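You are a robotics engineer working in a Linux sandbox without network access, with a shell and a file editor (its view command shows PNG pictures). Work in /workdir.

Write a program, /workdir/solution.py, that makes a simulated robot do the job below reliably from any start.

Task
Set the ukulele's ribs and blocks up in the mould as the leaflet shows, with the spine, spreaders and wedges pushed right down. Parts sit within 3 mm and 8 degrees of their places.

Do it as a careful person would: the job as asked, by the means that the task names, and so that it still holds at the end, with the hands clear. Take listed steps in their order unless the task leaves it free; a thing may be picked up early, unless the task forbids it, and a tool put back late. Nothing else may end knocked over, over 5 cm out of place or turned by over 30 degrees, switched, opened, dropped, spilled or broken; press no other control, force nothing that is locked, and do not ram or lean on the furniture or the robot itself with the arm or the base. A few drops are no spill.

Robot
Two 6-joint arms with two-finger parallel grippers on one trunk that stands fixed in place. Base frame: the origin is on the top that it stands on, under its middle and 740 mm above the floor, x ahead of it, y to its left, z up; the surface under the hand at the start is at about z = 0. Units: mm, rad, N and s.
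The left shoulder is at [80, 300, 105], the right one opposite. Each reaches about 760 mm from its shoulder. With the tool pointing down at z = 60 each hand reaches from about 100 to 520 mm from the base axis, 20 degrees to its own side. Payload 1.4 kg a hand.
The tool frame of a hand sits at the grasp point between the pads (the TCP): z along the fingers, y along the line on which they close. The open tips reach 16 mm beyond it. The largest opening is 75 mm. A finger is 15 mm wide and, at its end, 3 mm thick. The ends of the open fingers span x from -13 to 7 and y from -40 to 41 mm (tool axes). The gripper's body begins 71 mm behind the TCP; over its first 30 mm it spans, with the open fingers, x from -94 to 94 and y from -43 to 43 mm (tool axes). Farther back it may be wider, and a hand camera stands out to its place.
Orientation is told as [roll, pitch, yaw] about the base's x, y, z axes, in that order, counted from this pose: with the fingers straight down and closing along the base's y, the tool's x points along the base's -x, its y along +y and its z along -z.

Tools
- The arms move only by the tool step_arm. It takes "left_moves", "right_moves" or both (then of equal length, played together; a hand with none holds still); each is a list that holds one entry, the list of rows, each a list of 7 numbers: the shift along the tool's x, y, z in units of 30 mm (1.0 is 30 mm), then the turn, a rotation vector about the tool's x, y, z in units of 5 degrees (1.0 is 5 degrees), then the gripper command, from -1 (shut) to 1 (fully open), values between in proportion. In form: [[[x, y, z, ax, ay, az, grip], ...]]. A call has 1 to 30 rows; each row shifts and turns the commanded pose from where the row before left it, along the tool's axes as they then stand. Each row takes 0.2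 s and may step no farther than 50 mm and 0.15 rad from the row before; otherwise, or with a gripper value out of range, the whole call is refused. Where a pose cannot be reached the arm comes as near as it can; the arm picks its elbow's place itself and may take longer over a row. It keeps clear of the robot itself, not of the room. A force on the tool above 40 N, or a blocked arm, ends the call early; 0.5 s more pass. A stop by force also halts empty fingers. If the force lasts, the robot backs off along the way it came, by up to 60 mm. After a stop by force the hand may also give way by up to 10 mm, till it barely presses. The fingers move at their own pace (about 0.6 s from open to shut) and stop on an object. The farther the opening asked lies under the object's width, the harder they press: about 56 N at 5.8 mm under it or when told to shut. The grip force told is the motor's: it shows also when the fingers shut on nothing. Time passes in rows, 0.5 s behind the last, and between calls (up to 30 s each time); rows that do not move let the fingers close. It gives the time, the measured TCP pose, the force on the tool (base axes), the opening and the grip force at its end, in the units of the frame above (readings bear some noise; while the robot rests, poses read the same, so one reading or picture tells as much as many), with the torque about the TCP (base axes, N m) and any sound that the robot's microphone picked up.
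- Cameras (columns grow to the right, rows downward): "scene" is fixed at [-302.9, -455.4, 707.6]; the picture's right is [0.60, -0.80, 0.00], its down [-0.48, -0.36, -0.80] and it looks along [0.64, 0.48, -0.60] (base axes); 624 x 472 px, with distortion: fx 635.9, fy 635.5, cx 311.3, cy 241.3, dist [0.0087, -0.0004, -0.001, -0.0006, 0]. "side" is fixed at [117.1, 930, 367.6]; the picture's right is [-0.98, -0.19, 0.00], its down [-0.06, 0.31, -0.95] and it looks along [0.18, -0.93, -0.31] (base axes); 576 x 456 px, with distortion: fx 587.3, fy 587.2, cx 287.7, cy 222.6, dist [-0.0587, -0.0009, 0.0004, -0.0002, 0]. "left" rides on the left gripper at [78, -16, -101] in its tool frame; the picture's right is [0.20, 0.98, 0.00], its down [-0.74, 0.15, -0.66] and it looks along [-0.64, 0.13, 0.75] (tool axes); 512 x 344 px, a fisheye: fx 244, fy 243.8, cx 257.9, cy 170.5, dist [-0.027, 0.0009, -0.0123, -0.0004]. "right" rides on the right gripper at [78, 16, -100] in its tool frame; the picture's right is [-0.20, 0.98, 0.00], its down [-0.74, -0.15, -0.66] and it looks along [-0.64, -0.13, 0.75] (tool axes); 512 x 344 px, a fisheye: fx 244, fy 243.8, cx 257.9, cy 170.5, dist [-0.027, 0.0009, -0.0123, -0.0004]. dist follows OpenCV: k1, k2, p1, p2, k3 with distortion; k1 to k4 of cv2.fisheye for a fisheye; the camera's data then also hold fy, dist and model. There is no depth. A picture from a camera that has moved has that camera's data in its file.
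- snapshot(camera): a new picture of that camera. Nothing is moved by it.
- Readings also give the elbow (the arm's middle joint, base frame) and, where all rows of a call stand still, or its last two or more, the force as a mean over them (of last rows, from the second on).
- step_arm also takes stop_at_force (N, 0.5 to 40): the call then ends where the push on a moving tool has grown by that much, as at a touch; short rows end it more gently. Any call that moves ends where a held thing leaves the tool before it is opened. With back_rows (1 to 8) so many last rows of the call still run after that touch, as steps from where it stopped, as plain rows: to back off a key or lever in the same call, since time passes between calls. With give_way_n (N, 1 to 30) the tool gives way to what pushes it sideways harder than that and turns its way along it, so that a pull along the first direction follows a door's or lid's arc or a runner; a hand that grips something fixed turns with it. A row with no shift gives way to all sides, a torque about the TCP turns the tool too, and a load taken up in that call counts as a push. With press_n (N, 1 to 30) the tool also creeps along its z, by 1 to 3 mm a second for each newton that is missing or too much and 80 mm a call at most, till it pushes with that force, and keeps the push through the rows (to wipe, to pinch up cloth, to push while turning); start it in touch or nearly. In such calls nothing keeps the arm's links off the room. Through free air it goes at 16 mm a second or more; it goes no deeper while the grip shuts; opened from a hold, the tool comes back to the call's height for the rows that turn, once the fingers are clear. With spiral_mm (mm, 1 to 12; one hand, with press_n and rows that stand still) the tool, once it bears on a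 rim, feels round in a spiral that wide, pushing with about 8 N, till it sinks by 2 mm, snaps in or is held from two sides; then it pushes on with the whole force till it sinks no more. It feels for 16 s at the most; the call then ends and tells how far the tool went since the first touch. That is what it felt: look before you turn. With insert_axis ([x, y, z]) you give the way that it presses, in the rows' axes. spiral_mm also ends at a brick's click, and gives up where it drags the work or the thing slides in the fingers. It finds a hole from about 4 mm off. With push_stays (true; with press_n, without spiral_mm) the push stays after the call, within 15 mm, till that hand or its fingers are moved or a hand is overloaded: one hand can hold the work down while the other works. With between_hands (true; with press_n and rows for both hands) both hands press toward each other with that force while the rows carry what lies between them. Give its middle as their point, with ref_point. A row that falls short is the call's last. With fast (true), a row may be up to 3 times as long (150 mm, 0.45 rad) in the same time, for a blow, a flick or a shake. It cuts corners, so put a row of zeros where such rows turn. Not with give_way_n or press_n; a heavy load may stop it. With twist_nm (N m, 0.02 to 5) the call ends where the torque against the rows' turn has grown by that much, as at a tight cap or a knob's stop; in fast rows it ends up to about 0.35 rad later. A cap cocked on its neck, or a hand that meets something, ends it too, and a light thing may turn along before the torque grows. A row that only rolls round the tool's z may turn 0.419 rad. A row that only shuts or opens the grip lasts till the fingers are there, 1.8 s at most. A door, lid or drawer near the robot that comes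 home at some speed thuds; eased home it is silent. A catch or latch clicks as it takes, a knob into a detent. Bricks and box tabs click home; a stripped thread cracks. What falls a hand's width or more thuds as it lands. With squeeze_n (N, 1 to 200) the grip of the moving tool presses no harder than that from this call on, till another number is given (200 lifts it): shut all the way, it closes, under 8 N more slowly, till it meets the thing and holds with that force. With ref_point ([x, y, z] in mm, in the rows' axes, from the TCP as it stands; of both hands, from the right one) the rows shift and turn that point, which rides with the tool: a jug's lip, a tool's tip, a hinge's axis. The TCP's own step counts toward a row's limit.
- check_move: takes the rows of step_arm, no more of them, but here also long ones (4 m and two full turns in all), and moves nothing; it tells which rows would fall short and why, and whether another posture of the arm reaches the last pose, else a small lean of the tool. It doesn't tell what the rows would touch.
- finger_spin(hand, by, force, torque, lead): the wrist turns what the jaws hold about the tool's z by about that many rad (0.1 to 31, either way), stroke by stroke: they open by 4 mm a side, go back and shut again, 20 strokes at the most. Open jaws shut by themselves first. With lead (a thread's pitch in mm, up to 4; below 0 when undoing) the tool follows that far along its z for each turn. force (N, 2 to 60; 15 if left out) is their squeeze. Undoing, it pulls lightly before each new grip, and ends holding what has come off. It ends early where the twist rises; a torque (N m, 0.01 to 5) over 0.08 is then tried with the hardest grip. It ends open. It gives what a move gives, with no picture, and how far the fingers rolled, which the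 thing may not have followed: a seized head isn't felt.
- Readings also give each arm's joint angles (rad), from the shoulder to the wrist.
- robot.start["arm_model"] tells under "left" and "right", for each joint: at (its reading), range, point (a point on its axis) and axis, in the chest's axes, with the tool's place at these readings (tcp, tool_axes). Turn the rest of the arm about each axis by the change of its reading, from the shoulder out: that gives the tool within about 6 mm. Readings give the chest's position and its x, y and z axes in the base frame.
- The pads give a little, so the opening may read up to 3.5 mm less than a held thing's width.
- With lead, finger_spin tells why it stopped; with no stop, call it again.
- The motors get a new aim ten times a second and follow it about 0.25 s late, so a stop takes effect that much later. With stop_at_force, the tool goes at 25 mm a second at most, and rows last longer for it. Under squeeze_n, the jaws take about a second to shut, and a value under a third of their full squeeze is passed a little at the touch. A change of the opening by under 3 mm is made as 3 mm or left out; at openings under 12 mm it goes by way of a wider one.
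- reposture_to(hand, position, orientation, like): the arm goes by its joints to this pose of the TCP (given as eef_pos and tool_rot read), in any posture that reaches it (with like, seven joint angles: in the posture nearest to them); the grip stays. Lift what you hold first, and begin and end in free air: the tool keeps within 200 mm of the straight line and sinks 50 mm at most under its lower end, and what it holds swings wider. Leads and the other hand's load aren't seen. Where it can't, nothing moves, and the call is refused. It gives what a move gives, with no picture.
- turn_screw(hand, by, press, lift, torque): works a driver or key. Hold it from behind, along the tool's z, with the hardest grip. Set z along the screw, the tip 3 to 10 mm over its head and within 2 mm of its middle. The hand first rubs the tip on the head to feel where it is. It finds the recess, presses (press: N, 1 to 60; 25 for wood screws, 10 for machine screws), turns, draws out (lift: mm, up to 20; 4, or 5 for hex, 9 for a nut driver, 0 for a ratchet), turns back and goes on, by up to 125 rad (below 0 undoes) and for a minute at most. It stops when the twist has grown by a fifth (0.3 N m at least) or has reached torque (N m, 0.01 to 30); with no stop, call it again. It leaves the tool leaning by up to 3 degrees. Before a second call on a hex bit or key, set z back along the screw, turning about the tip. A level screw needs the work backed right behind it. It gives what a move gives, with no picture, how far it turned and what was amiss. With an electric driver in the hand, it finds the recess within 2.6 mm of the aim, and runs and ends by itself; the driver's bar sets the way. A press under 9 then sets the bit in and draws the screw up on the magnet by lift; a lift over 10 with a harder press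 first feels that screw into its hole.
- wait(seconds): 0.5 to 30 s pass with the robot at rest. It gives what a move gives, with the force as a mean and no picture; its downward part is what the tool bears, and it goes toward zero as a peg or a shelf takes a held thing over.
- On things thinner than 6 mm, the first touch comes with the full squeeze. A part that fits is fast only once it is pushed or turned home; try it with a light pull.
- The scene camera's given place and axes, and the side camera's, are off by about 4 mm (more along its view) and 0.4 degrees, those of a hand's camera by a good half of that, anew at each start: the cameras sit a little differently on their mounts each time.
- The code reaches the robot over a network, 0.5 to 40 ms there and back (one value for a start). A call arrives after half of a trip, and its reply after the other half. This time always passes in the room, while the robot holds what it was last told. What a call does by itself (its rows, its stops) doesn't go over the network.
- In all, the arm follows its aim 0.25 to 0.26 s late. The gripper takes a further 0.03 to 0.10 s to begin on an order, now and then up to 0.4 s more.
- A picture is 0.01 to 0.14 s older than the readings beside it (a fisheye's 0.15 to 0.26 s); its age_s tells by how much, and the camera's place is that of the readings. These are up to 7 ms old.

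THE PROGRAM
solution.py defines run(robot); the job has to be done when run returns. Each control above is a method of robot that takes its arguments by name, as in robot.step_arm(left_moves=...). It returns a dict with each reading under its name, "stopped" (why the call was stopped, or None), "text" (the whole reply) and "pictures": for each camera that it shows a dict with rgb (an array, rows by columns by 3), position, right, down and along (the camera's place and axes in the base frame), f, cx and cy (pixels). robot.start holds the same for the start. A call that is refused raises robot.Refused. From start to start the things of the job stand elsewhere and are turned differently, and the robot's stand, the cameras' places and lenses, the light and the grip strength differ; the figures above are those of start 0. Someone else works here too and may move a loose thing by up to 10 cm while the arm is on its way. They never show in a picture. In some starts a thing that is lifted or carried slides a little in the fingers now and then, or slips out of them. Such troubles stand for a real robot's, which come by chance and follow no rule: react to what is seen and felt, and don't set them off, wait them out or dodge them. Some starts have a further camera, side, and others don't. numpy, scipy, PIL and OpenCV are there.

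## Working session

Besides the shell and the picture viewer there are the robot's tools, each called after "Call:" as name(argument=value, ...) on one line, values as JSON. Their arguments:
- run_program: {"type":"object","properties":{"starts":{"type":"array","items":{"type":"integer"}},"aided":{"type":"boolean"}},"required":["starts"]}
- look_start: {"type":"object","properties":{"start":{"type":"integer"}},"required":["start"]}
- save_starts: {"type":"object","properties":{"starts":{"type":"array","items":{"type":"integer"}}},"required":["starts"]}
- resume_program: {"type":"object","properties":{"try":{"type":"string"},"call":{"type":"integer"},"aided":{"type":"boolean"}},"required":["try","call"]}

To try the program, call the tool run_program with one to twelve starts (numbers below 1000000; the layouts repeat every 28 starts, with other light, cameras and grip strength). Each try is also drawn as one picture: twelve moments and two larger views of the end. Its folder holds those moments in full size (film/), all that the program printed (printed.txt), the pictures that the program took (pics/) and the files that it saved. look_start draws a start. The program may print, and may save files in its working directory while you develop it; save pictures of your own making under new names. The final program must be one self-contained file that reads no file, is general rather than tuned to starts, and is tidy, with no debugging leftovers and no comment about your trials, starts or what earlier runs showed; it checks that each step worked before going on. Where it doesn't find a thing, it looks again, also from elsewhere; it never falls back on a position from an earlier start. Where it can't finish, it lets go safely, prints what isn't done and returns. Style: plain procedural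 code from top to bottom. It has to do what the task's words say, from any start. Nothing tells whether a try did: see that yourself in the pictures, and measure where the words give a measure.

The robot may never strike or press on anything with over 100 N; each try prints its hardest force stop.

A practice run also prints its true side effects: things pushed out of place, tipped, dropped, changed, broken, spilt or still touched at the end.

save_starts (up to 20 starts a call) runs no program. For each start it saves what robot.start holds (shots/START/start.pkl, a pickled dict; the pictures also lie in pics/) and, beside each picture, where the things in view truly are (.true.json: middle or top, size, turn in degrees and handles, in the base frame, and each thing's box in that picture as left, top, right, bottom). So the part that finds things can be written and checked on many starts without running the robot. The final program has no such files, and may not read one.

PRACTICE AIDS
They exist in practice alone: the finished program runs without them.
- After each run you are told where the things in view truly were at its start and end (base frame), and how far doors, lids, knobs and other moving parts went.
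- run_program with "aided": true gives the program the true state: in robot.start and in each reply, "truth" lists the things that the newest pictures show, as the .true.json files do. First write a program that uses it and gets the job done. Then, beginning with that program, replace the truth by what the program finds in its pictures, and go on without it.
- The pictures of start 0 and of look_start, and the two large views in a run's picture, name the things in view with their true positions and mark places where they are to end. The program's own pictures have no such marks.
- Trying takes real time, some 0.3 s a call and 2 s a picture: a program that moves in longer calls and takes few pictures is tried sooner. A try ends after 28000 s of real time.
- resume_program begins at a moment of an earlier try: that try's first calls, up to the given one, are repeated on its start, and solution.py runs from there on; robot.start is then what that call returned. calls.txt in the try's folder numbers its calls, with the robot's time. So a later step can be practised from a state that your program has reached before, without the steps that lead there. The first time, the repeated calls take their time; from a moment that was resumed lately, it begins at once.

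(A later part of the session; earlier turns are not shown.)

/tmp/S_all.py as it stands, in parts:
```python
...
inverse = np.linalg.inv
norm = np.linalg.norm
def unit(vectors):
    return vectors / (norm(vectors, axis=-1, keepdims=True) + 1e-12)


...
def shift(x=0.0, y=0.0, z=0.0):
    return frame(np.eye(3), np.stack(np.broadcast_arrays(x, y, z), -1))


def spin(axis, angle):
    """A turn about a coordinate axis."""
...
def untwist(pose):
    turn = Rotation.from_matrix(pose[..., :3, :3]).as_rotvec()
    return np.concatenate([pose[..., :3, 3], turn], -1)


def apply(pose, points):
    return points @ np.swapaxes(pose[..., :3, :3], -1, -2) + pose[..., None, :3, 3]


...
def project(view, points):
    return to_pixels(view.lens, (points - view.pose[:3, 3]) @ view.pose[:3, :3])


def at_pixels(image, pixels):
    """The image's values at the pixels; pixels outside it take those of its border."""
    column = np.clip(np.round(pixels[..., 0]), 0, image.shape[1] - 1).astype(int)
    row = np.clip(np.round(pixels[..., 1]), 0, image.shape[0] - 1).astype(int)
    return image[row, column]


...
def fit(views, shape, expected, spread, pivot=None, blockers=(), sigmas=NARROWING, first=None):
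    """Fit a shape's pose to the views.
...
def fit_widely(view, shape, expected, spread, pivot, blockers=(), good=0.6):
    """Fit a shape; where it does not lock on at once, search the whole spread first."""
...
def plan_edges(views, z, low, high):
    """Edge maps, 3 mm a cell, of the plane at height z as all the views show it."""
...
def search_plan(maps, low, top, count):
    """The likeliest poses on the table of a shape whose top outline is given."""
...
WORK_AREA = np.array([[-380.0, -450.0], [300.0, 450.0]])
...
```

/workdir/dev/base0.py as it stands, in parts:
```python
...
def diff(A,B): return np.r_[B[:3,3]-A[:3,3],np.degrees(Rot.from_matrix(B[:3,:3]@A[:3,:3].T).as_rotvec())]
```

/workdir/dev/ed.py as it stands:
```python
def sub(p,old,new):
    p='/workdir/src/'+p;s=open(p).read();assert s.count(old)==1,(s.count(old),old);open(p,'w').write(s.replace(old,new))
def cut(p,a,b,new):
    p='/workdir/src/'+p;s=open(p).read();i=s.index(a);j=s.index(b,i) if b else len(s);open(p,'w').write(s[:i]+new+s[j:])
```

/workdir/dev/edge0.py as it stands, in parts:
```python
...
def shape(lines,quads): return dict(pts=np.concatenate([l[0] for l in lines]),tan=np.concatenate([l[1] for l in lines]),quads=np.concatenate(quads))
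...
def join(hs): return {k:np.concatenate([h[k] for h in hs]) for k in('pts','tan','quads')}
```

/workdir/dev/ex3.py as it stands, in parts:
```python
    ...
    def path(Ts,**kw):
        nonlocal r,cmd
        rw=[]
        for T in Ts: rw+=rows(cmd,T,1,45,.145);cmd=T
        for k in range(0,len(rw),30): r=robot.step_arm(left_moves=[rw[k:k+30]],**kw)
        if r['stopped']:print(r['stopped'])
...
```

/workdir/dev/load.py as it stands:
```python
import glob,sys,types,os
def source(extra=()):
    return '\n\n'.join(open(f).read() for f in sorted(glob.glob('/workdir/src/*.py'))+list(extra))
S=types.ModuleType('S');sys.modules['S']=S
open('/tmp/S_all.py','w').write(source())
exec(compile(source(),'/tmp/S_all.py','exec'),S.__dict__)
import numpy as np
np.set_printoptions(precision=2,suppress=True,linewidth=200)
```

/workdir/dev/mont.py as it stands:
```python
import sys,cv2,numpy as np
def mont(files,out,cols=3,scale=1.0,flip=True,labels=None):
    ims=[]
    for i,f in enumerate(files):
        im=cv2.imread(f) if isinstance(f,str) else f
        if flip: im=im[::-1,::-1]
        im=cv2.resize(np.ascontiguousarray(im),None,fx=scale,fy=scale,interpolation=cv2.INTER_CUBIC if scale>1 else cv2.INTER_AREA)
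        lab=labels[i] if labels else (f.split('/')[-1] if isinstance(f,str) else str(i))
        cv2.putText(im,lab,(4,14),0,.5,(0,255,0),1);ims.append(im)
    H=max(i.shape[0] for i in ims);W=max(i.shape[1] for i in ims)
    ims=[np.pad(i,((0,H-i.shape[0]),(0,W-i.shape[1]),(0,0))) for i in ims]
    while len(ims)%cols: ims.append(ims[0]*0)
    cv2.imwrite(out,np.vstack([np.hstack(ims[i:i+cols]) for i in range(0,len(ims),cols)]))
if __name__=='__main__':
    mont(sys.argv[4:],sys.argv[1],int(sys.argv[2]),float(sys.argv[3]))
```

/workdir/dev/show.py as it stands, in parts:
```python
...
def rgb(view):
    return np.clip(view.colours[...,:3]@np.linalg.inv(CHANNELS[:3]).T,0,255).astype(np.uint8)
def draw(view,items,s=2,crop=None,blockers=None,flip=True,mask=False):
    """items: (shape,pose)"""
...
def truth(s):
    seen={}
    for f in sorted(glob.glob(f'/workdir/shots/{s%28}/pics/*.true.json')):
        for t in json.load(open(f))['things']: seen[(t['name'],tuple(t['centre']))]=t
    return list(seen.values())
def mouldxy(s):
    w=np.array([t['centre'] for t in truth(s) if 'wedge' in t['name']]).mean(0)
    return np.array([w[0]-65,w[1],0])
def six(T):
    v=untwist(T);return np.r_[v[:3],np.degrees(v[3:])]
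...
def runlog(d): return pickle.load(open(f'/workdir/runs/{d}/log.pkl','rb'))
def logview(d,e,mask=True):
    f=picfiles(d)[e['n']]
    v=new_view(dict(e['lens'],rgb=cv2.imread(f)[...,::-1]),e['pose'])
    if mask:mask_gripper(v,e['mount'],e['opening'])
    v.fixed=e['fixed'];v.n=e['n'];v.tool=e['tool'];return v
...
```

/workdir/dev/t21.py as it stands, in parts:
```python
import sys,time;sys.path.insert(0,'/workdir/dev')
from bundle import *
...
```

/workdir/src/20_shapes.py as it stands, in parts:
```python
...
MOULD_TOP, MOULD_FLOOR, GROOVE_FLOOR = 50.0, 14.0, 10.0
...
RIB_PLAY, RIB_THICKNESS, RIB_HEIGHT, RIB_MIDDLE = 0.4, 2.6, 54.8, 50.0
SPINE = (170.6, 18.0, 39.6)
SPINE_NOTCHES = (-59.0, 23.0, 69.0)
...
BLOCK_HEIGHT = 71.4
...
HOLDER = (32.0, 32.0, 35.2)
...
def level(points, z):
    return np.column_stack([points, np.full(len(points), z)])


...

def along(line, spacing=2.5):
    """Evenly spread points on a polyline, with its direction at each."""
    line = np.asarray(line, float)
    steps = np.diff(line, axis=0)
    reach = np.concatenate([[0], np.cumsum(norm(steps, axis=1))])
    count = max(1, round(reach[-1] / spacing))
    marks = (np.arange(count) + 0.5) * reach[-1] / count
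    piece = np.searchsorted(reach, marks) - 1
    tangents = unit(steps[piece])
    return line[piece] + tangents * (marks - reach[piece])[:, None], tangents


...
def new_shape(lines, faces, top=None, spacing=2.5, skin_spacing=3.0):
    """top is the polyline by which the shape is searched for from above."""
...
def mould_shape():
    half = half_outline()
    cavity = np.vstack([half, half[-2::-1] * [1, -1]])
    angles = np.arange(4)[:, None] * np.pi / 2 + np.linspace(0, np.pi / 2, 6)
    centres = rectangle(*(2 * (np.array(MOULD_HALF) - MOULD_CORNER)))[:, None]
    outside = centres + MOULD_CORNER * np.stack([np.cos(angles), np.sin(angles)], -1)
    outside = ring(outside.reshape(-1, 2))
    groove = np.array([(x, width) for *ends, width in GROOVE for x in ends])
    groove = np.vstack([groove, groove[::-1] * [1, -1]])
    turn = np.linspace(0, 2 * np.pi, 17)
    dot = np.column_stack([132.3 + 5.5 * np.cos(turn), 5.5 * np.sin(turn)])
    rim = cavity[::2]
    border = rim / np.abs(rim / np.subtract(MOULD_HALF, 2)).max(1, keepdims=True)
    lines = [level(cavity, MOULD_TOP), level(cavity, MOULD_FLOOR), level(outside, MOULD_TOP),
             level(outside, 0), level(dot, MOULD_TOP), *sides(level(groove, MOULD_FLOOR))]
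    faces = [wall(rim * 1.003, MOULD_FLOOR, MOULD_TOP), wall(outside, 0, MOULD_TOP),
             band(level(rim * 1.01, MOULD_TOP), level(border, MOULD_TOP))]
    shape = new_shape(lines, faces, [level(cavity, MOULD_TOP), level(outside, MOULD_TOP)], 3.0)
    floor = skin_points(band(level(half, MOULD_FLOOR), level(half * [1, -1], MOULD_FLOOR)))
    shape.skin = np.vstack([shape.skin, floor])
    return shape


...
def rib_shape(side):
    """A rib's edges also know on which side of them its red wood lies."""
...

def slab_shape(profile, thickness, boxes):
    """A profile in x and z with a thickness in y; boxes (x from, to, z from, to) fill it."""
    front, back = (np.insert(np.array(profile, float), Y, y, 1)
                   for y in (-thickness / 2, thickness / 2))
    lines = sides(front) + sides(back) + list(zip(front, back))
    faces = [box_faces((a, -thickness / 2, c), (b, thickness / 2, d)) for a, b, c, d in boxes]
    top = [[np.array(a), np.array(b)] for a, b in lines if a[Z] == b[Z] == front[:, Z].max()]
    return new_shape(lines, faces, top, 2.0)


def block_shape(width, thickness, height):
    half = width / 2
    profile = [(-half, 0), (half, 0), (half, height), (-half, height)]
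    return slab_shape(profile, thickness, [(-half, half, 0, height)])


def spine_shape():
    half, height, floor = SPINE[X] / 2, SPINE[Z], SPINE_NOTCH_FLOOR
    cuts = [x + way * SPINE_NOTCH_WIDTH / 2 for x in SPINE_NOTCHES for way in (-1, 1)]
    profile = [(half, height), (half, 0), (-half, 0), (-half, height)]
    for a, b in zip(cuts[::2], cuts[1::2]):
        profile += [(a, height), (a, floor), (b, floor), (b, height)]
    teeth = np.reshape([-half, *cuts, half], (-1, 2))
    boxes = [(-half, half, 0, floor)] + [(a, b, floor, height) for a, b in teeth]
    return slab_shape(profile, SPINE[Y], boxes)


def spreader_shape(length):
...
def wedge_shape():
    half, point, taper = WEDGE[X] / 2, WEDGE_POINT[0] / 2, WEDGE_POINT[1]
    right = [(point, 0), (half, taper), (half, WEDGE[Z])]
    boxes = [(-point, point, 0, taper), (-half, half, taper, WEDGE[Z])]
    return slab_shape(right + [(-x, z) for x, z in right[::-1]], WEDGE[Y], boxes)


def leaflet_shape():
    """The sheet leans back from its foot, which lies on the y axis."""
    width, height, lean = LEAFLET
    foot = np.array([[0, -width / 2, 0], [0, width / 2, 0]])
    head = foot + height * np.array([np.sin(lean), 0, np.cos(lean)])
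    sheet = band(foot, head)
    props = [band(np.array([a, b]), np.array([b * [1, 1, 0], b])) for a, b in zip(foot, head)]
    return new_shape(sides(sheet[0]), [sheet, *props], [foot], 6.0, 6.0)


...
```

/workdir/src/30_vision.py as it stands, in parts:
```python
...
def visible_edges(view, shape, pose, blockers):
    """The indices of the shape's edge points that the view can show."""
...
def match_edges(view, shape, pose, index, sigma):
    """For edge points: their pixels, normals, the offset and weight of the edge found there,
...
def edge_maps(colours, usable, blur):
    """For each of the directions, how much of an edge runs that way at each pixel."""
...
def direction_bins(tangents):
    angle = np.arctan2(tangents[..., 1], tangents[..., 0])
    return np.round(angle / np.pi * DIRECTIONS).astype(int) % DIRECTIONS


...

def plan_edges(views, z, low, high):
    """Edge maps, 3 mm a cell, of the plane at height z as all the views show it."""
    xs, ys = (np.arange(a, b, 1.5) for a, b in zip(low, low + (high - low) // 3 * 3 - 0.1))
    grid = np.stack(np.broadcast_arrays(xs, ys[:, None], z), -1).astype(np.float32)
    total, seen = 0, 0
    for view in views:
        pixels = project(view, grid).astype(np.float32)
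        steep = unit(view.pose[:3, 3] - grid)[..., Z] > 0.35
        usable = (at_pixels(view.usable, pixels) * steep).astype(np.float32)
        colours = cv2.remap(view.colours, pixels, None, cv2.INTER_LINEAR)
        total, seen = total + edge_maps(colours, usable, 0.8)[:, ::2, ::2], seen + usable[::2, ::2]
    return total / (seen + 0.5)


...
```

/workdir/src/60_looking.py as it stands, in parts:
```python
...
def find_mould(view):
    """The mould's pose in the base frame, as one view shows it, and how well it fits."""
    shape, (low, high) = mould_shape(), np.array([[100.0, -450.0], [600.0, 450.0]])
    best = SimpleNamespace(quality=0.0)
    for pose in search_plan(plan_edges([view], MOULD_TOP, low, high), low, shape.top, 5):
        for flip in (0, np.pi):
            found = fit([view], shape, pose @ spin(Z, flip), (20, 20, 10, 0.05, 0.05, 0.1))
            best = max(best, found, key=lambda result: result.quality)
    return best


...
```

```bash
cd /workdir; cat > /tmp/e.py <<'E'
import sys;sys.path.insert(0,'/workdir/dev')
from ed import *
cut('20_shapes.py','def leaflet_shape','def leaflet_shape','''def holder_shape():
    """A wedge's holder; it is searched for with the wedge standing in it."""
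    return block_shape(*HOLDER)


''')
E
cat > src/65_finding.py <<'E'
# ---------------------------------------------------------------------------------------------
# Finding the parts
# ---------------------------------------------------------------------------------------------

ON_TABLE = np.array([4.0, 4.0, 0.4, 0.004, 0.004, 0.08])
COARSE = (4.0, 3.0, 2.0, 1.5, 1.5)
HALF_TURN = spin(Z, np.pi)


def new_part(name, kind, shape, place, crosswise=False):
    goal = shift(*place) @ spin(Z, np.pi / 2 * crosswise)
    return SimpleNamespace(name=name, kind=kind, shape=shape, goal=goal, pose=None, seated=False,
                           reversible=kind not in ("rib", "spine"))


def list_parts():
    """The parts in the leaflet's order."""
    parts = [new_part(f"{name} rib", "rib", rib_shape(side), (0, side * RIB_MIDDLE, MOULD_FLOOR))
             for name, side in (("left", 1), ("right", -1))]
    parts += [new_part(f"{name} block", "block", block_shape(width, thickness, BLOCK_HEIGHT),
                       (x, 0, GROOVE_FLOOR), True)
              for name, width, thickness, x in (("neck", 38, 17.6, 106.0), ("tail", 30, 16, -107.0))]
    parts += [new_part("spine", "spine", spine_shape(), (SPINE_MIDDLE, 0, GROOVE_FLOOR))]
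    parts += [new_part(f"{name} spreader", "spreader", spreader_shape(length),
                       (SPINE_MIDDLE + x, 0, MOULD_FLOOR), True)
              for name, length, x in zip(("long", "short", "medium"), (151.5, 98, 115.4),
                                         SPINE_NOTCHES)]
    parts += [new_part(f"{name} wedge", "wedge", wedge_shape(), (x, 0, GROOVE_FLOOR))
              for name, x in (("neck", 91.0), ("tail", -92.7))]
    return parts


def best_views(views, place, count):
    """The nearest views that have this place in the picture."""
    showing = [view for view in views if at_pixels(view.usable, project(view, place))]
    return sorted(showing, key=lambda view: norm(view.pose[:3, 3] - place))[:count]


def overlaps(job, thing, pose):
    """Whether the thing, at this pose, would stand in something that is known."""
    points = apply(pose, thing.shape.skin[::5])
    return any((other.shape.tree.query(apply(inverse(other.pose), points),
                                       distance_upper_bound=3)[0] < 3).mean() > 0.06
               for other in job.things if other.pose is not None and other is not thing)


def candidates(job, thing, views, maps, low):
    """Fits of the thing at the places where the edge maps suggest it."""
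    fits = []
    for pose in search_plan(maps, low, thing.shape.top, 8):
        shown = best_views(views, pose[:3, 3] + [0, 0, 30], 5)
        for turn in (np.eye(4), HALF_TURN)[:1 + (thing.kind == "spine")]:
            if shown and not overlaps(job, thing, pose):
                fits.append(fit(shown, thing.shape, pose @ turn, ON_TABLE,
                                blockers=blockers(job, thing), sigmas=COARSE))
    return fits
E
sed -i 's/^SPINE_NOTCHES = .*/SPINE_NOTCHES, SPINE_MIDDLE = (-59.0, 23.0, 69.0), -0.5/' src/20_shapes.py
cat > dev/t22.py <<'E'
import sys,time;sys.path.insert(0,'/workdir/dev')
from show import *
for d,s in(('008_start0',0),('009_start25',25),('009_start6',6)):
    V=[logview(d,e) for e in runlog(d)['views'][:18]]
    for v in V:v.pose=shift(z=-2)@v.pose
    job=SimpleNamespace(things=[SimpleNamespace(name='m',shape=mould_shape(),pose=np.eye(4)),SimpleNamespace(name='l',shape=leaflet_shape(),pose=shift(160))])
    P=list_parts()[:8];h=SimpleNamespace(name='holder',kind='holder',shape=block_shape(*HOLDER),pose=None);P.append(h)
    w=SimpleNamespace(name='wedge',kind='wedge',shape=wedge_shape(),pose=None)
    t0=time.time();M={}
    for p in P:
        z=p.shape.top[0][0][2]
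        if z not in M:M[z]=plan_edges(V,z,*WORK_AREA)
        F=sorted(candidates(job,p,V,M[z],WORK_AREA[0]),key=lambda f:-f.quality)
        print(p.name,'|'.join(f'{f.quality:.2f} n{f.count:.0f} {six(f.pose)[[0,1,5]].round()}' for f in F[:4]))
    print(time.time()-t0,[(t['name'][:9],(np.array(t['centre'])-mouldxy(s))[:2].tolist(),t['yaw']) for t in truth(s) if any(k in t['name'] for k in('rib','block','spine','spreader'))])
E
python3 dev/t22.py
```

```text
left rib 0.55 n788 [ -1. 200.  -5.]|0.33 n684 [  13. -190. -165.]|0.33 n667 [  21. -189. -162.]
right rib 0.57 n703 [   2. -193.   -0.]|0.55 n701 [   0. -192.    0.]|0.48 n660 [  -1. -193.   -1.]|0.36 n525 [-114.  148. -125.]
neck block 0.56 n380 [-130. -164.  -90.]|0.52 n487 [-172.  111. -101.]|0.50 n435 [-173.  103. -100.]|0.35 n344 [-111. -162.   91.]
tail block 0.72 n448 [-172.  107.   76.]|0.48 n356 [-130. -159.   89.]|0.41 n354 [-131. -170.   93.]|0.36 n331 [-112. -158.   93.]
spine 0.48 n1164 [  45. -325.  -11.]|0.39 n1260 [  10. -319.  169.]|0.35 n1219 [  39. -324.  169.]|0.34 n1454 [ 72. 290. 168.]
long spreader 0.47 n1032 [ 80. 278. 166.]|0.46 n608 [  43. -116.    0.]|0.44 n562 [  22. -116.   -0.]
short spreader 0.50 n701 [-95. 286.  12.]|0.50 n707 [-110.  283. -168.]|0.46 n480 [  48. -116.    0.]|0.44 n477 [  30. -116.   -0.]
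medium spreader 0.57 n778 [-102.  285.   12.]|0.47 n534 [  39. -116.   -0.]|0.42 n870 [ 63. 282. 166.]|0.41 n506 [  11. -116.   -0.]
holder 0.52 n429 [ 65. 152.  91.]|0.52 n377 [  65. -152.  -90.]|0.32 n363 [  75. -152. -176.]|0.29 n315 [  66. -126.    1.]
10.12912654876709 [('bent maho', [0.0, -180.0], -90.0), ('bent maho', [-2.0, 189.0], 86.0), ('wide neck', [-130.0, -162.0], -94.0), ('narrow ta', [-172.0, 107.0], -104.0), ('notched s', [40.0, -320.0], -11.0), ('long spre', [83.0, 279.0], 168.0), ('short spr', [-99.0, -335.0], -125.0), ('medium sp', [-100.0, 283.0], 11.0)]
left rib 0.65 n723 [ -0. 190.  -0.]|0.64 n704 [  0. 190.  -0.]|0.55 n628 [  31. -185. -163.]|0.43 n562 [  27. -186. -161.]
right rib 0.65 n639 [   2. -190.   -1.]|0.65 n639 [   1. -190.   -1.]|0.46 n581 [   9. -181.    8.]|0.38 n620 [ 30. 185. 162.]
neck block 0.57 n389 [ -84. -148.  -95.]|0.51 n425 [-132.  156.  -90.]|0.32 n373 [ -85. -159.   85.]|0.30 n347 [ 27. 422. -92.]
tail block 0.67 n411 [-131.  159.   93.]|0.44 n450 [ -83. -144.   87.]|0.31 n333 [-103. -149.   94.]|0.31 n351 [ -85. -156.   83.]
spine 0.62 n1316 [  27. -328. -131.]|0.44 n1301 [  27. -328.   49.]|0.39 n1289 [  46. -306.   49.]|0.35 n1279 [  46. -306. -131.]
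long spreader 0.53 n791 [146. 300.  -9.]|0.51 n872 [-103.  282. -170.]|0.49 n964 [ -67.  289. -169.]|0.48 n907 [ -84.  286. -169.]
short spreader 0.62 n689 [-177. -276.   32.]|0.56 n707 [ -93.  284. -169.]|0.55 n726 [ -78.  287. -170.]|0.51 n733 [ -74.  288. -169.]
medium spreader 0.62 n795 [ -85.  285. -169.]|0.60 n782 [ -87.  285. -170.]|0.50 n809 [-77. 287.  11.]|0.48 n732 [-104.  282.   10.]
holder 0.53 n380 [ 65. 152.  91.]|0.49 n309 [  66. -152.   -1.]|0.33 n353 [  58.  152. -176.]|0.32 n336 [ 64. 143.  -1.]
9.034172534942627 [('bent maho', [0.0, -180.0], -90.0), ('bent maho', [0.0, 180.0], 90.0), ('wide neck', [-84.0, -147.0], -95.0), ('narrow ta', [-132.0, 157.0], -85.0), ('notched s', [27.0, -328.0], -131.0), ('long spre', [145.0, 299.0], 171.0), ('short spr', [-176.0, -276.0], 32.0), ('medium sp', [-86.0, 284.0], 10.0)]
left rib 0.64 n593 [ -1. 192.   0.]|0.52 n595 [ -3. 194.   1.]|0.41 n640 [  28. -186. -162.]|0.35 n661 [  16. -186. -162.]
right rib 0.64 n721 [  -0. -191.   -0.]|0.64 n720 [   0. -191.   -0.]|0.60 n697 [  -1. -191.   -0.]|0.46 n695 [  -5. -197.   -7.]
neck block 0.68 n517 [-146. -149.  -76.]|0.49 n516 [-146. -146.  -75.]|0.38 n556 [-144. -157.  -77.]|0.35 n515 [-128. -147.  -78.]
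tail block 0.56 n523 [-204.  146.  159.]|0.50 n449 [-145. -145.  108.]|0.48 n475 [-146. -148.  -76.]|0.32 n458 [-128. -149.  -81.]
spine 0.31 n1329 [122. 294.  26.]|0.30 n1329 [ 119.  293. -154.]|0.28 n1424 [-42. 259. 177.]|0.28 n1227 [ -9. 258.  -4.]
long spreader 0.48 n409 [ 15. 116.  -0.]|0.47 n464 [  0. 116.   0.]|0.47 n410 [ 33. 116.  -0.]|0.43 n426 [-12. 116.   0.]
short spreader 0.69 n771 [-192. -297.  -81.]|0.46 n307 [ 18. 116.  -0.]|0.45 n724 [-44. 258. 179.]|0.44 n371 [  2. 116.   1.]
medium spreader 0.51 n820 [-53. 258. 178.]|0.46 n345 [ 18. 116.  -0.]|0.46 n398 [  1. 116.   0.]|0.45 n343 [ 32. 116.  -0.]
holder 0.58 n349 [  63. -151.   -0.]|0.46 n345 [ 65. 154. -89.]|0.42 n310 [  67. -151. -176.]|0.32 n385 [  55.  151. -175.]
9.496728420257568 [('bent maho', [0.0, -180.0], -90.0), ('bent maho', [0.0, 180.0], 90.0), ('wide neck', [-145.0, -149.0], -76.0), ('narrow ta', [-203.0, 146.0], 157.0), ('notched s', [26.0, -332.0], -159.0), ('long spre', [131.0, 294.0], 26.0), ('short spr', [-190.0, -295.0], 99.0), ('medium sp', [-50.0, 256.0], 179.0)]
```

```bash
cd /workdir; cat dev/mont.py; cat > dev/t23.py <<'E'
import sys,time;sys.path.insert(0,'/workdir/dev')
from show import *
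d='009_start6'
V=[logview(d,e) for e in runlog(d)['views'][:18]]
ims=[]
for v in V:
    im=np.ascontiguousarray(rgb(v)[::-1,::-1,::-1]);cv2.putText(im,f'{v.n} {v.fixed} {v.pose[:3,3].round()}',(5,15),0,.5,(0,255,255),1);ims.append(cv2.resize(im,None,fx=.75,fy=.75))
ims=ims[4:9]+ims[13:]+[ims[0],ims[9]]
cv2.imwrite('v/a.png',np.vstack([np.hstack(ims[i:i+4]) for i in range(0,12,4)]))
E
python3 dev/t23.py
```

```text
import sys,cv2,numpy as np
def mont(files,out,cols=3,scale=1.0,flip=True,labels=None):
    ims=[]
    for i,f in enumerate(files):
        im=cv2.imread(f) if isinstance(f,str) else f
        if flip: im=im[::-1,::-1]
        im=cv2.resize(np.ascontiguousarray(im),None,fx=scale,fy=scale,interpolation=cv2.INTER_CUBIC if scale>1 else cv2.INTER_AREA)
        lab=labels[i] if labels else (f.split('/')[-1] if isinstance(f,str) else str(i))
        cv2.putText(im,lab,(4,14),0,.5,(0,255,0),1);ims.append(im)
    H=max(i.shape[0] for i in ims);W=max(i.shape[1] for i in ims)
    ims=[np.pad(i,((0,H-i.shape[0]),(0,W-i.shape[1]),(0,0))) for i in ims]
    while len(ims)%cols: ims.append(ims[0]*0)
    cv2.imwrite(out,np.vstack([np.hstack(ims[i:i+cols]) for i in range(0,len(ims),cols)]))
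if __name__=='__main__':
    mont(sys.argv[4:],sys.argv[1],int(sys.argv[2]),float(sys.argv[3]))
```

View /workdir/v/a.png

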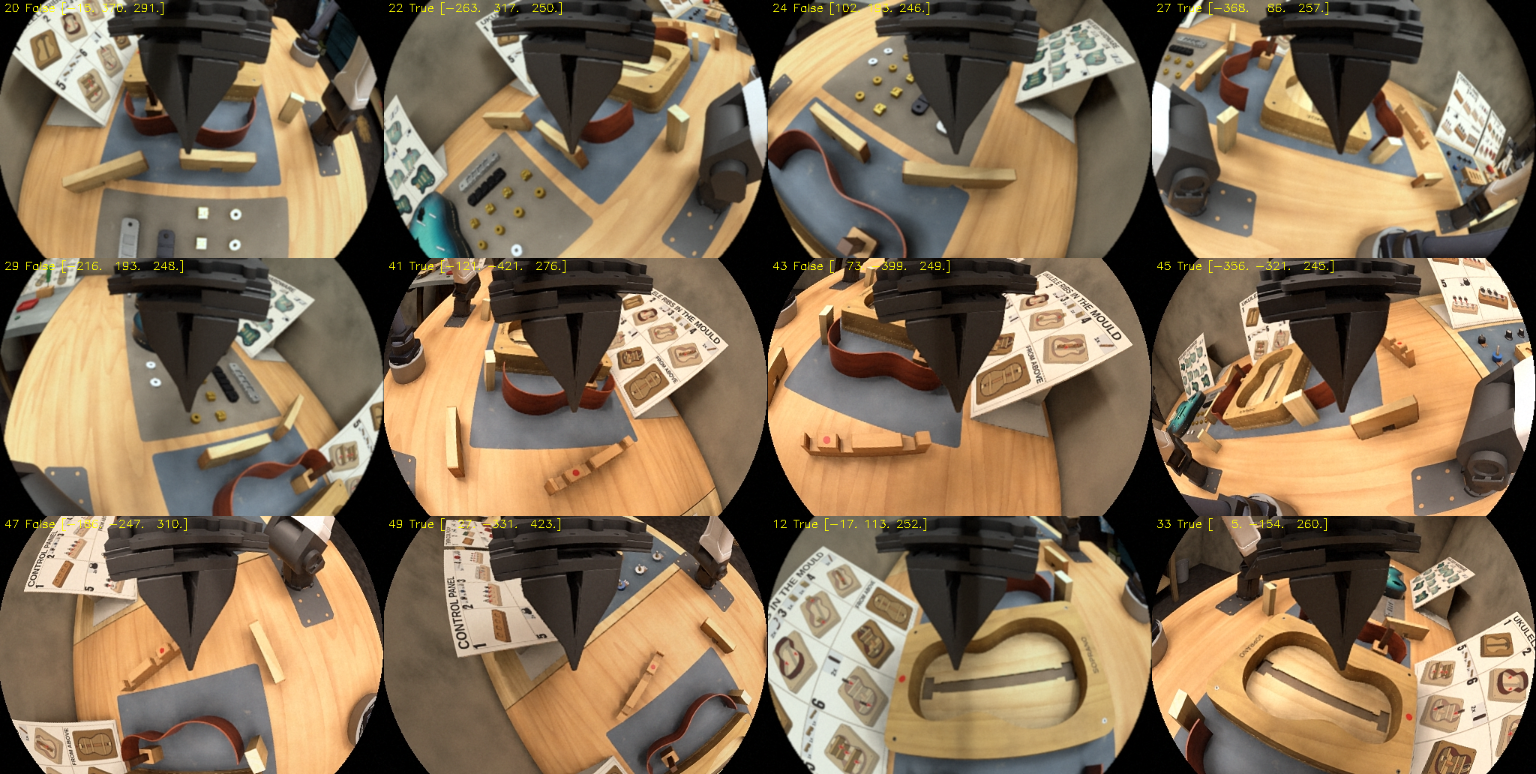

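```bash
cd /workdir; cat > /tmp/e.py <<'E'
import sys;sys.path.insert(0,'/workdir/dev')
from ed import *
cut('30_vision.py','def plan_edges',None,'''def uncovered(view, faces):
    """The view's usable pixels, without those that show one of the faces."""
    usable = view.usable.copy()
    corners = np.linspace(faces, np.roll(faces, -1, 1), 6, False, axis=2).reshape(len(faces), -1, 3)
    ahead = (unit(corners - view.pose[:3, 3]) @ view.pose[:3, Z]).min(1) > -0.1
    for outline in np.round(project(view, corners[ahead])).astype(np.int32):
        cv2.fillPoly(usable, [outline], 0)
    return cv2.erode(usable, np.ones((5, 5), np.uint8))


def plan_edges(views, z, area, known=()):
    """Edge maps, 3 mm a cell, of the plane at height z as the views show it beside the known."""
    low, high = area
    xs, ys = (np.arange(a, b, 1.5) for a, b in zip(low, low + (high - low) // 3 * 3 - 0.1))
    grid = np.stack(np.broadcast_arrays(xs, ys[:, None], z), -1).astype(np.float32)
    total, seen = 0, 0
    for view in views:
        pixels = project(view, grid).astype(np.float32)
        usable = uncovered(view, np.vstack(known)) if len(known) else view.usable
        rays = view.pose[:3, 3] - grid
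        weight = at_pixels(usable, pixels) * np.clip(unit(rays)[..., Z] * 3 - 1, 0, 1)
        weight = weight.astype(np.float32)
        colours = cv2.remap(view.colours, pixels, None, cv2.INTER_LINEAR)
        total, seen = total + edge_maps(colours, weight, 0.8)[:, ::2, ::2], seen + weight[::2, ::2]
    return total / (seen + 0.5)


def search_plan(layers, low, count):
    """The likeliest poses on the table of a shape; a layer has edge maps and their outline."""
    samples = []
    for maps, outline in layers:
        size = sum(norm(np.diff(line, axis=0), axis=1).sum() for line in outline)
        pieces = [along(line, min(size / 50, norm(np.ptp(line, axis=0)) / 4)) for line in outline]
        samples.append((maps, *(np.vstack(half) for half in zip(*pieces))))
    radius = max(norm(points[:, :2], axis=1).max() for _, points, _ in samples)
    margin = int(radius / 3) + 2
    samples = [(np.pad(maps, ((0, 0), (margin, margin), (margin, margin))), *rest)
               for maps, *rest in samples]
    height, width = layers[0][0].shape[1:]
    best, best_yaw = np.zeros((2, height, width), np.float32)
    for yaw in np.arange(0, 2 * np.pi, min(0.13, 4 / radius)):
        turn, score = spin(Z, yaw), np.zeros_like(best)
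        for maps, points, tangents in samples:
            cells = np.round(apply(turn, points) / 3).astype(int) + margin
            for (column, row, _), k in zip(cells, direction_bins(apply(turn, tangents))):
                score += maps[k, row:row + height, column:column + width]
        best_yaw[score > best] = yaw
        best = np.maximum(best, score)
    poses = []
    for _ in range(count):
        row, column = np.unravel_index(best.argmax(), best.shape)
        poses.append(shift(*(low + 3 * np.array([column, row]))) @ spin(Z, best_yaw[row, column]))
        cv2.circle(best, (int(column), int(row)), 4, 0, -1)
    return poses
''')
sub('60_looking.py','''    shape, (low, high) = mould_shape(), np.array([[100.0, -450.0], [600.0, 450.0]])
''','''    shape, area = mould_shape(), np.array([[100.0, -450.0], [600.0, 450.0]])
''')
sub('60_looking.py','search_plan(plan_edges([view], MOULD_TOP, low, high), low, shape.top, 5)','search_plan([(plan_edges([view], MOULD_TOP, area), shape.top)], area[0], 5)')
sub('20_shapes.py','def slab_shape(profile, thickness, boxes):','def slab_shape(profile, thickness, boxes, marks=()):')
sub('20_shapes.py','return new_shape(lines, faces, top, 2.0)','return new_shape([*lines, *marks], faces, [*top, *marks], 2.0)')
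sub('20_shapes.py','return slab_shape(profile, SPINE[Y], boxes)','return slab_shape(profile, SPINE[Y], boxes, [circle(46.0, 5.0, height)])')
sub('20_shapes.py','''    turn = np.linspace(0, 2 * np.pi, 17)
    dot = np.column_stack([132.3 + 5.5 * np.cos(turn), 5.5 * np.sin(turn)])
''','')
sub('20_shapes.py','level(dot, MOULD_TOP)','circle(132.3, 5.5, MOULD_TOP)')
sub('20_shapes.py','def along(','''def circle(x, radius, z):
    turn = np.linspace(0, 2 * np.pi, 17)
    return level(np.column_stack([x + radius * np.cos(turn), radius * np.sin(turn)]), z)


def along(''')
cut('65_finding.py','def candidates',None,'''def likeness(views, shape, pose, hiding):
    """How well the shape's edges of every direction lie on edges, from 0 to 1."""
    found, count = np.zeros((2, 3))
    for view in views:
        near = fit([view], shape, pose, VIEW_DOUBT, blockers=hiding, sigmas=(2.0, 1.5, 1.0)).pose
        index = visible_edges(view, shape, near, hiding)
        if len(index):
            weights, share = match_edges(view, shape, near, index, 0.8)[3:]
            axis = np.abs(shape.tangents[index]).argmax(1)
            found += np.bincount(axis, weights * share, 3)
            count += np.bincount(axis, share, 3)
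    return np.prod((found + 1) / (count + 6)) ** (1 / 3)


def candidates(job, thing, views, area, floor_maps):
    """Fits of the thing at the places where the edges on its top and at its foot suggest it."""
    shape, hiding, fits = thing.shape, blockers(job, thing), []
    top_maps = plan_edges(views, shape.top[0][0][Z], area, hiding)
    for pose in search_plan([(top_maps, shape.top), (floor_maps, shape.top)], area[0], 6):
        shown = best_views(views, pose[:3, 3] + [0, 0, 30], 5)
        for turn in (np.eye(4), HALF_TURN)[:1 + (thing.kind == "spine")]:
            if shown and not overlaps(job, thing, pose):
                found = fit(shown, shape, pose @ turn, ON_TABLE, blockers=hiding, sigmas=COARSE)
                fits.append((likeness(shown, shape, found.pose, hiding), thing, found.pose))
    return fits
''')
sub('65_finding.py','COARSE =','VIEW_DOUBT = np.array([1.5, 1.5, 1.0, 0.005, 0.005, 0.01])\nCOARSE =')
E
python3 /tmp/e.py
cat > dev/t22.py <<'E'
import sys,time;sys.path.insert(0,'/workdir/dev')
from show import *
for d,s in(('008_start0',0),('009_start25',25),('009_start6',6)):
    V=[logview(d,e) for e in runlog(d)['views'][:18]]
    for v in V:v.pose=shift(z=-2)@v.pose
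    job=SimpleNamespace(things=[SimpleNamespace(name='m',shape=mould_shape(),pose=np.eye(4)),SimpleNamespace(name='l',shape=leaflet_shape(),pose=shift(160))])
    P=list_parts()[:8];h=SimpleNamespace(name='holder',kind='holder',shape=block_shape(*HOLDER),pose=None);P.append(h)
    t0=time.time();fm=plan_edges(V,0,WORK_AREA,blockers(job))
    for p in P:
        F=sorted(candidates(job,p,V,WORK_AREA,fm),key=lambda f:-f[0])
        print(p.name,'|'.join(f'{f[0]:.2f} {six(f[2])[[0,1,5]].round()}' for f in F[:4]))
    print(time.time()-t0)
E
python3 dev/t22.py
```

```text
left rib 0.45 [ -1. 200.  -5.]|0.35 [ -4. 205.   0.]|0.25 [  4. 191. -14.]|0.21 [  17. -189. -162.]
right rib 0.62 [   2. -194.   -0.]|0.61 [   0. -192.    0.]|0.59 [  -1. -193.   -1.]|0.20 [-114.  147. -124.]
neck block 0.26 [ 58. 117.   2.]|0.26 [ 67. 117.   0.]|0.20 [ 86. 117.   1.]|0.17 [ 21. 119.  -2.]
tail block 0.33 [ 56. 116.  -0.]|0.19 [ 78. 116.  -0.]|0.18 [ 29. 118.  -1.]|0.17 [ 24. 118. 177.]
spine 0.22 [ 81. 117. 180.]|0.21 [ 82. 117.  -0.]|0.17 [  29. -117.   -0.]|0.17 [  29. -117.  180.]
long spreader 0.30 [ 46. 115.   0.]|0.30 [ 63. 116.   0.]|0.23 [ 77. 116.   0.]|0.22 [ 30. 117.   1.]
short spreader 0.35 [ 86. 116.  -0.]|0.26 [ 67. 116.   0.]|0.24 [ 48. 116.   0.]|0.18 [ -80. -116.   -0.]
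medium spreader 0.29 [ 77. 116.  -0.]|0.29 [ 57. 116.   0.]|0.26 [ 99. 116.  -0.]|0.23 [ 37. 118.   1.]
holder 0.46 [ 65. 152.  91.]
16.212493419647217
left rib 0.52 [ -0. 190.  -0.]|0.50 [  0. 190.  -0.]|0.23 [-109. -133.  128.]|0.23 [  27. -186. -161.]
right rib 0.61 [   2. -190.   -1.]|0.29 [   9. -180.    9.]|0.26 [-113.  133. -127.]|0.26 [ 13. 188. 165.]
neck block 0.20 [ 25. 118.   0.]|0.16 [ 13. 118. 179.]|0.15 [ -3. 119.  -2.]
tail block 0.63 [-131.  159.   93.]|0.39 [ -83. -144.   88.]|0.16 [ 10. 118. 180.]|0.13 [ -4. 118.  -0.]
spine 0.54 [  27. -328. -131.]|0.30 [  27. -328.   49.]|0.20 [ 55. 117.  -0.]|0.17 [ 38. 116.   0.]
long spreader 0.23 [ 54. 116.  -2.]|0.21 [ 36. 116.  -1.]|0.20 [ 22. 116.  -0.]|0.19 [-22. 116.   0.]
short spreader 0.21 [ 50. 116.  -1.]|0.20 [ 68. 116.  -1.]|0.17 [ 18. 116.   0.]|0.16 [ -9. 116.  -0.]
medium spreader 0.25 [ 73. 116.  -1.]|0.20 [ 52. 116.  -1.]|0.18 [ 15. 116.   0.]|0.17 [ -9. 116.   0.]
holder 0.53 [  65.  152. -179.]|0.44 [  66. -152.   -1.]
15.087564945220947
left rib 0.51 [ -1. 192.   0.]|0.50 [ -0. 192.   0.]|0.28 [  10. -188. -166.]|0.26 [-114. -135.  128.]
right rib 0.61 [  -0. -191.   -0.]|0.60 [   0. -191.   -0.]|0.60 [  -1. -191.   -0.]|0.34 [   5. -184.    8.]
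neck block 0.69 [-146. -149.  -76.]
tail block 0.57 [-204.  146.  159.]|0.48 [-146. -145.  104.]
spine 0.50 [  27. -334. -159.]|0.29 [  25. -334.   21.]|0.18 [ -33. -117. -180.]|0.18 [ -32. -117.    0.]
long spreader 0.23 [ -62. -116.    1.]
short spreader 0.26 [154.  15. -90.]|0.22 [154.  43. -90.]|0.21 [154.  -7. -90.]|0.20 [ -76. -116.    1.]
medium spreader 0.20 [ -50. -116.    0.]|0.20 [154. -21.  91.]|0.20 [154.   1.  91.]|0.19 [ -72. -116.    0.]
holder 0.55 [  63. -151.   91.]|0.44 [ 65. 154.  92.]
11.811611652374268
```

```bash
cd /workdir; cat > /tmp/e.py <<'E'
import sys;sys.path.insert(0,'/workdir/dev')
from ed import *
cut('30_vision.py','        rays = view.pose[:3, 3] - grid','    return total / (seen','''        usable = at_pixels(usable, pixels)
        steep = np.clip(3 * unit(view.pose[:3, 3] - grid[::2, ::2])[..., Z] - 1, 0, 1)
        weight = (usable[::2, ::2] * steep).astype(np.float32)
        colours = cv2.remap(view.colours, pixels, None, cv2.INTER_LINEAR)
        total, seen = total + weight * edge_maps(colours, usable, 0.8)[:, ::2, ::2], seen + weight
''')
sub('30_vision.py','return total / (seen + 0.5)','return (total + 0.1) / (seen + 1)')
E
python3 /tmp/e.py; python3 dev/t22.py
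```

```text
left rib 0.45 [ -1. 200.  -5.]|0.35 [ -4. 205.   0.]|0.27 [ -5. 208.   3.]|0.25 [  4. 191. -14.]
right rib 0.62 [   2. -194.   -0.]|0.61 [   0. -192.    0.]|0.56 [  -1. -193.   -1.]|0.20 [-114.  147. -124.]
neck block 0.56 [-130. -164.  -90.]|0.40 [-172.  111. -101.]|0.20 [204. -63.  68.]|0.18 [ -8. 306.   4.]
tail block 0.66 [-172.  107.   76.]|0.43 [-129. -159.   91.]|0.31 [-131. -170.   94.]|0.26 [201. -66.  76.]
spine 0.39 [  45. -325.  -11.]|0.38 [  46. -326.  -11.]|0.23 [   6. -318.  169.]|0.23 [  39. -324.  169.]
long spreader 0.44 [ 83. 287. -10.]|0.37 [ 82. 277. 166.]|0.16 [-33.   3.   0.]|0.16 [-11.   3.   0.]
short spreader 0.40 [ -99. -338.   54.]|0.33 [ 57. 291. 170.]|0.31 [-95. 286.  12.]|0.31 [-110.  283.   12.]
medium spreader 0.50 [-102.  285. -168.]|0.34 [ 66. 290. 170.]|0.25 [100. 284. -10.]|0.16 [ 80. 288. 170.]
holder 0.46 [ 65. 152.  91.]|0.43 [  65. -152.  -90.]|0.25 [  98. -155.  -92.]|0.21 [ 80. 157.  96.]
18.152998208999634
left rib 0.52 [ -0. 190.  -0.]|0.50 [  0. 190.  -0.]|0.19 [  6. 180. -10.]|0.19 [  30. -186. -162.]
right rib 0.60 [   2. -190.   -1.]|0.59 [   3. -190.   -1.]|0.28 [  10. -179.   10.]|0.27 [  -3. -196.   -8.]
neck block 0.65 [ -84. -148.   85.]|0.38 [-132.  156.   91.]|0.28 [ 67. 148.   1.]|0.23 [ 27. 416.  90.]
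tail block 0.63 [-131.  159.   93.]|0.39 [ -83. -144.   88.]|0.24 [ 27. 413. -91.]|0.22 [ 66. 148.  -5.]
spine 0.54 [  27. -328. -131.]|0.30 [  50. -301.   49.]|0.30 [  20. -336.   49.]|0.30 [  27. -328.   49.]
long spreader 0.52 [146. 300.  -9.]|0.43 [-103.  282. -170.]|0.35 [-67. 289.  11.]|0.26 [ -86.  285. -169.]
short spreader 0.59 [-177. -276.   32.]|0.43 [ -78.  287. -170.]|0.41 [120. 304. 170.]|0.39 [ -93.  284. -169.]
medium spreader 0.58 [-85. 285.  11.]|0.42 [128. 302. -10.]|0.38 [-184. -280. -149.]|0.26 [-77. 287.  11.]
holder 0.53 [ 65. 152.  91.]|0.44 [  66. -152.   -1.]|0.32 [ 77. 153.  -0.]|0.24 [102. 155.   4.]
16.087260723114014
left rib 0.51 [ -1. 192.   0.]|0.29 [  5. 183.  -9.]|0.26 [-114. -135.  128.]|0.18 [  20. -186. -161.]
right rib 0.61 [  -0. -191.   -0.]|0.61 [  -1. -191.   -0.]|0.60 [   1. -191.   -0.]|0.31 [   4. -186.    5.]
neck block 0.69 [-146. -149.  -76.]|0.29 [-206.  150.  149.]|0.26 [-128. -147.  -78.]|0.17 [ 238.  -75. -107.]
tail block 0.57 [-204.  146.  159.]|0.48 [-146. -145.  104.]|0.43 [-145. -153.  -75.]|0.22 [-126. -154.  -78.]
spine 0.50 [  27. -334. -159.]|0.30 [  58. -321.   21.]|0.29 [  25. -334.   21.]|0.28 [  43. -326. -159.]
long spreader 0.31 [-35. 258. 178.]|0.26 [-70. 261.  -4.]|0.21 [-55. 301.  -1.]|0.19 [-72. 302.  -2.]
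short spreader 0.63 [-192. -297.  -81.]|0.55 [-192. -293.  -81.]|0.33 [-62. 258.  -2.]|0.31 [-44. 258.  -1.]
medium spreader 0.52 [-53. 258. 178.]|0.42 [-190. -305.   99.]|0.38 [-193. -289.   99.]|0.26 [-44. 258. 179.]
holder 0.55 [  63. -151.   -0.]|0.44 [ 65. 154.  92.]|0.24 [100. 155.  96.]|0.17 [235. -75.  82.]
14.485725164413452
```

```bash
cd /workdir; cat >> src/65_finding.py <<'E'


def find_things(job, things, views, area=WORK_AREA):
    """Search the views for the things, the clearest first; give those that are still missing."""
    for thing in things:
        thing.pose = None
    while things:
        floor_maps = plan_edges(views, 0, area, blockers(job))
        fits = [found for thing in things
                for found in candidates(job, thing, views, area, floor_maps)]
        fits.sort(key=lambda found: -found[0])
        for score, thing, pose in fits:
            clear = score > max(0.8 * fits[0][0], LEAST_LIKENESS)
            if clear and thing.pose is None and not overlaps(job, thing, pose):
                thing.pose, thing.likeness = pose, score
        missing = [thing for thing in things if thing.pose is None]
        if len(missing) == len(things):
            break
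        things = missing
    return things


def find_leaflet(job, views):
    """The leaflet stands behind the mould; its place matters only as an obstacle."""
    leaflet, best = job.leaflet, 0.4
    for view in views:
        found = fit_widely(view, leaflet.shape, leaflet.pose, (12, 35, 0.5, 0.002, 0.01, 0.04),
                           leaflet.pose, blockers(job, leaflet))
        if found.count > 80 and found.quality > best:
            leaflet.pose, best = found.pose, found.quality
        print(found.quality,found.count,untwist(found.pose))
E
sed -i 's/^COARSE = /LEAST_LIKENESS = 0.36\nCOARSE = /' src/65_finding.py
cat > dev/t22.py <<'E'
import sys,time;sys.path.insert(0,'/workdir/dev')
from show import *
for d,s in(('008_start0',0),('009_start25',25),('009_start6',6)):
    V=[logview(d,e) for e in runlog(d)['views'][:18]]
    for v in V:v.pose=shift(z=-2)@v.pose
    job=SimpleNamespace(things=[SimpleNamespace(name='m',shape=mould_shape(),pose=np.eye(4)),SimpleNamespace(name='l',shape=leaflet_shape(),pose=shift(160))]);job.leaflet=job.things[1]
    find_leaflet(job,V[:4]+V[9:13]);print([(np.array(t['centre'])-mouldxy(s),t['yaw']) for t in truth(s) if 'leaflet' in t['name']])
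    P=list_parts()[:8]+[SimpleNamespace(name='holder',kind='holder',shape=block_shape(*HOLDER),pose=None) for _ in 'ab'];job.things+=P
    t0=time.time();find_things(job,P,V)
    print('|'.join(f'{p.name} {p.likeness:.2f} {six(p.pose)[[0,1,5]].round()}' if p.pose is not None else p.name+' NONE' for p in P))
    print(time.time()-t0)
E
python3 dev/t22.py
```

```text
0.7868315295063227 44.195072097569614 [167.   -12.7   -0.06   0.     0.     0.02]
0.6977080797725483 51.81075722041742 [169.24   3.51  -0.18   0.     0.01  -0.07]
0.607327061930145 20.563352261814508 [161.61 -11.31  -0.     0.     0.    -0.02]
0.6243082681436979 72.97468655540212 [164.76  10.12   0.74  -0.    -0.02   0.01]
0.6900947898255004 37.216374716400125 [150.46  -7.21   0.08   0.     0.02  -0.07]
0.45237785274403436 16.91847366563669 [177.89   2.57   0.04  -0.    -0.     0.05]
0.8196782641080339 79.86560340394297 [148.7  -10.64   0.26   0.    -0.    -0.06]
0.6602196099703842 39.36263452778731 [171.74  -7.34   0.14   0.    -0.    -0.02]
[(array([260., -12., 133.]), -89.0)]
left rib 0.45 [ -1. 200.  -5.]|right rib 0.62 [   2. -194.   -0.]|neck block 0.56 [-130. -164.  -90.]|tail block 0.66 [-172.  107.   76.]|spine 0.40 [  45. -325.  -11.]|long spreader 0.44 [ 83. 287. -10.]|short spreader 0.40 [ -99. -338.   54.]|medium spreader 0.50 [-102.  285. -168.]|holder 0.46 [ 65. 152.  91.]|holder 0.43 [  65. -152.  180.]
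37.665085554122925
0.6002351949231436 14.7149959500814 [178.46   2.58   0.04   0.    -0.    -0.03]
0.5387931298894167 45.413580708948615 [161.69  -7.56   0.    -0.     0.02   0.1 ]
0.8256485798497305 32.42281169836003 [160.06   0.2   -0.05  -0.     0.    -0.  ]
0.743840416902465 60.727423134319956 [166.1   -1.48   0.15  -0.    -0.    -0.05]
0.5165528104928322 13.883902594642514 [178.62  -4.44   0.05  -0.    -0.     0.04]
0.5489749876445812 48.25462952241475 [165.1    0.8    0.06   0.     0.02  -0.07]
0.7739038371060214 62.964719352603595 [180.01   2.35   0.1    0.    -0.    -0.02]
0.6913187526214494 79.48070749868506 [156.93  -9.75  -0.41  -0.     0.02   0.02]
[]
left rib 0.52 [ -0. 190.  -0.]|right rib 0.60 [   2. -190.   -1.]|neck block 0.65 [ -84. -148.   85.]|tail block 0.63 [-131.  159.   93.]|spine 0.54 [  27. -328. -131.]|long spreader 0.52 [146. 300.  -9.]|short spreader 0.59 [-177. -276.   32.]|medium spreader 0.58 [-85. 285.  11.]|holder 0.53 [ 65. 152.  91.]|holder 0.53 [  66. -152.   -1.]
21.505037307739258
0.5661203226613954 44.85795766375125 [174.32 -18.52  -0.07   0.     0.01  -0.  ]
0.7960144198832311 32.94599151497631 [159.24   3.26  -0.04  -0.     0.     0.  ]
0.7739379536607843 38.90531482556716 [159.83  -2.05  -0.     0.     0.    -0.  ]
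0.5154327298234013 25.505171728527475 [175.71 -18.34   0.03   0.     0.     0.  ]
0.6553249853109432 31.680688572591126 [158.88 -14.74   0.02   0.     0.01  -0.07]
0.7332744513857732 61.60425624490506 [173.8  -18.36   0.12   0.    -0.    -0.02]
0.5245216243513614 18.956325342256807 [174.82  -2.05   0.03  -0.    -0.     0.02]
0.45956799828617734 56.26528806102449 [159.56 -17.09  -0.     0.     0.02  -0.05]
[]
left rib 0.53 [  1. 194.  -2.]|right rib 0.61 [  -0. -191.   -0.]|neck block 0.69 [-146. -149.  -76.]|tail block 0.57 [-204.  146.  159.]|spine 0.50 [  27. -334. -159.]|long spreader NONE|short spreader 0.63 [-192. -297.  -81.]|medium spreader 0.52 [-53. 258. 178.]|holder 0.55 [  63. -151.  -89.]|holder 0.44 [ 65. 154.  92.]
29.21786856651306
```

```bash
cd /workdir; cat > dev/t23.py <<'E'
import sys,time;sys.path.insert(0,'/workdir/dev')
from show import *
d='009_start6'
V=[logview(d,e) for e in runlog(d)['views'][:18]]
for v in V:v.pose=shift(z=-2)@v.pose
h=spreader_shape(151.5);T=shift(131,294)@spin(Z,np.radians(26))
W=best_views(V,T[:3,3]+[0,0,30],6);ims=[]
for v in W:
    f=fit([v],h,T,ON_TABLE);print(v.n,v.fixed,f.quality,f.count,six(inverse(T)@f.pose))
    ims.append(draw(v,[(h,T),(leaflet_shape(),shift(165,-17))],1,flip=True))
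cv2.imwrite('v/a.png',np.vstack([np.hstack(ims[i:i+3]) for i in range(0,6,3)]))
E
python3 dev/t23.py
```

```text
24 False 0.5913410631848522 258.016231322317 [-0.43  2.02 -0.34  0.33  0.09  0.29]
20 False 0.22030940223150963 224.1357688754113 [ 0.31 -3.67  0.04  0.09  0.    0.94]
29 False 0.5484998184455279 139.40426344446803 [-6.83  5.41 -0.12 -0.01 -0.06 -0.29]
39 True 0.6001274999485748 172.4189187213413 [-0.66 -2.5  -0.14  0.03  0.05  0.2 ]
22 True 0.5762383999361134 140.02617227791606 [-2.28  7.42 -0.17 -0.06  0.08  0.49]
33 True 0.5269043408523646 137.9813869252746 [-0.65 -1.41 -0.07  0.01  0.05 -0.11]
```

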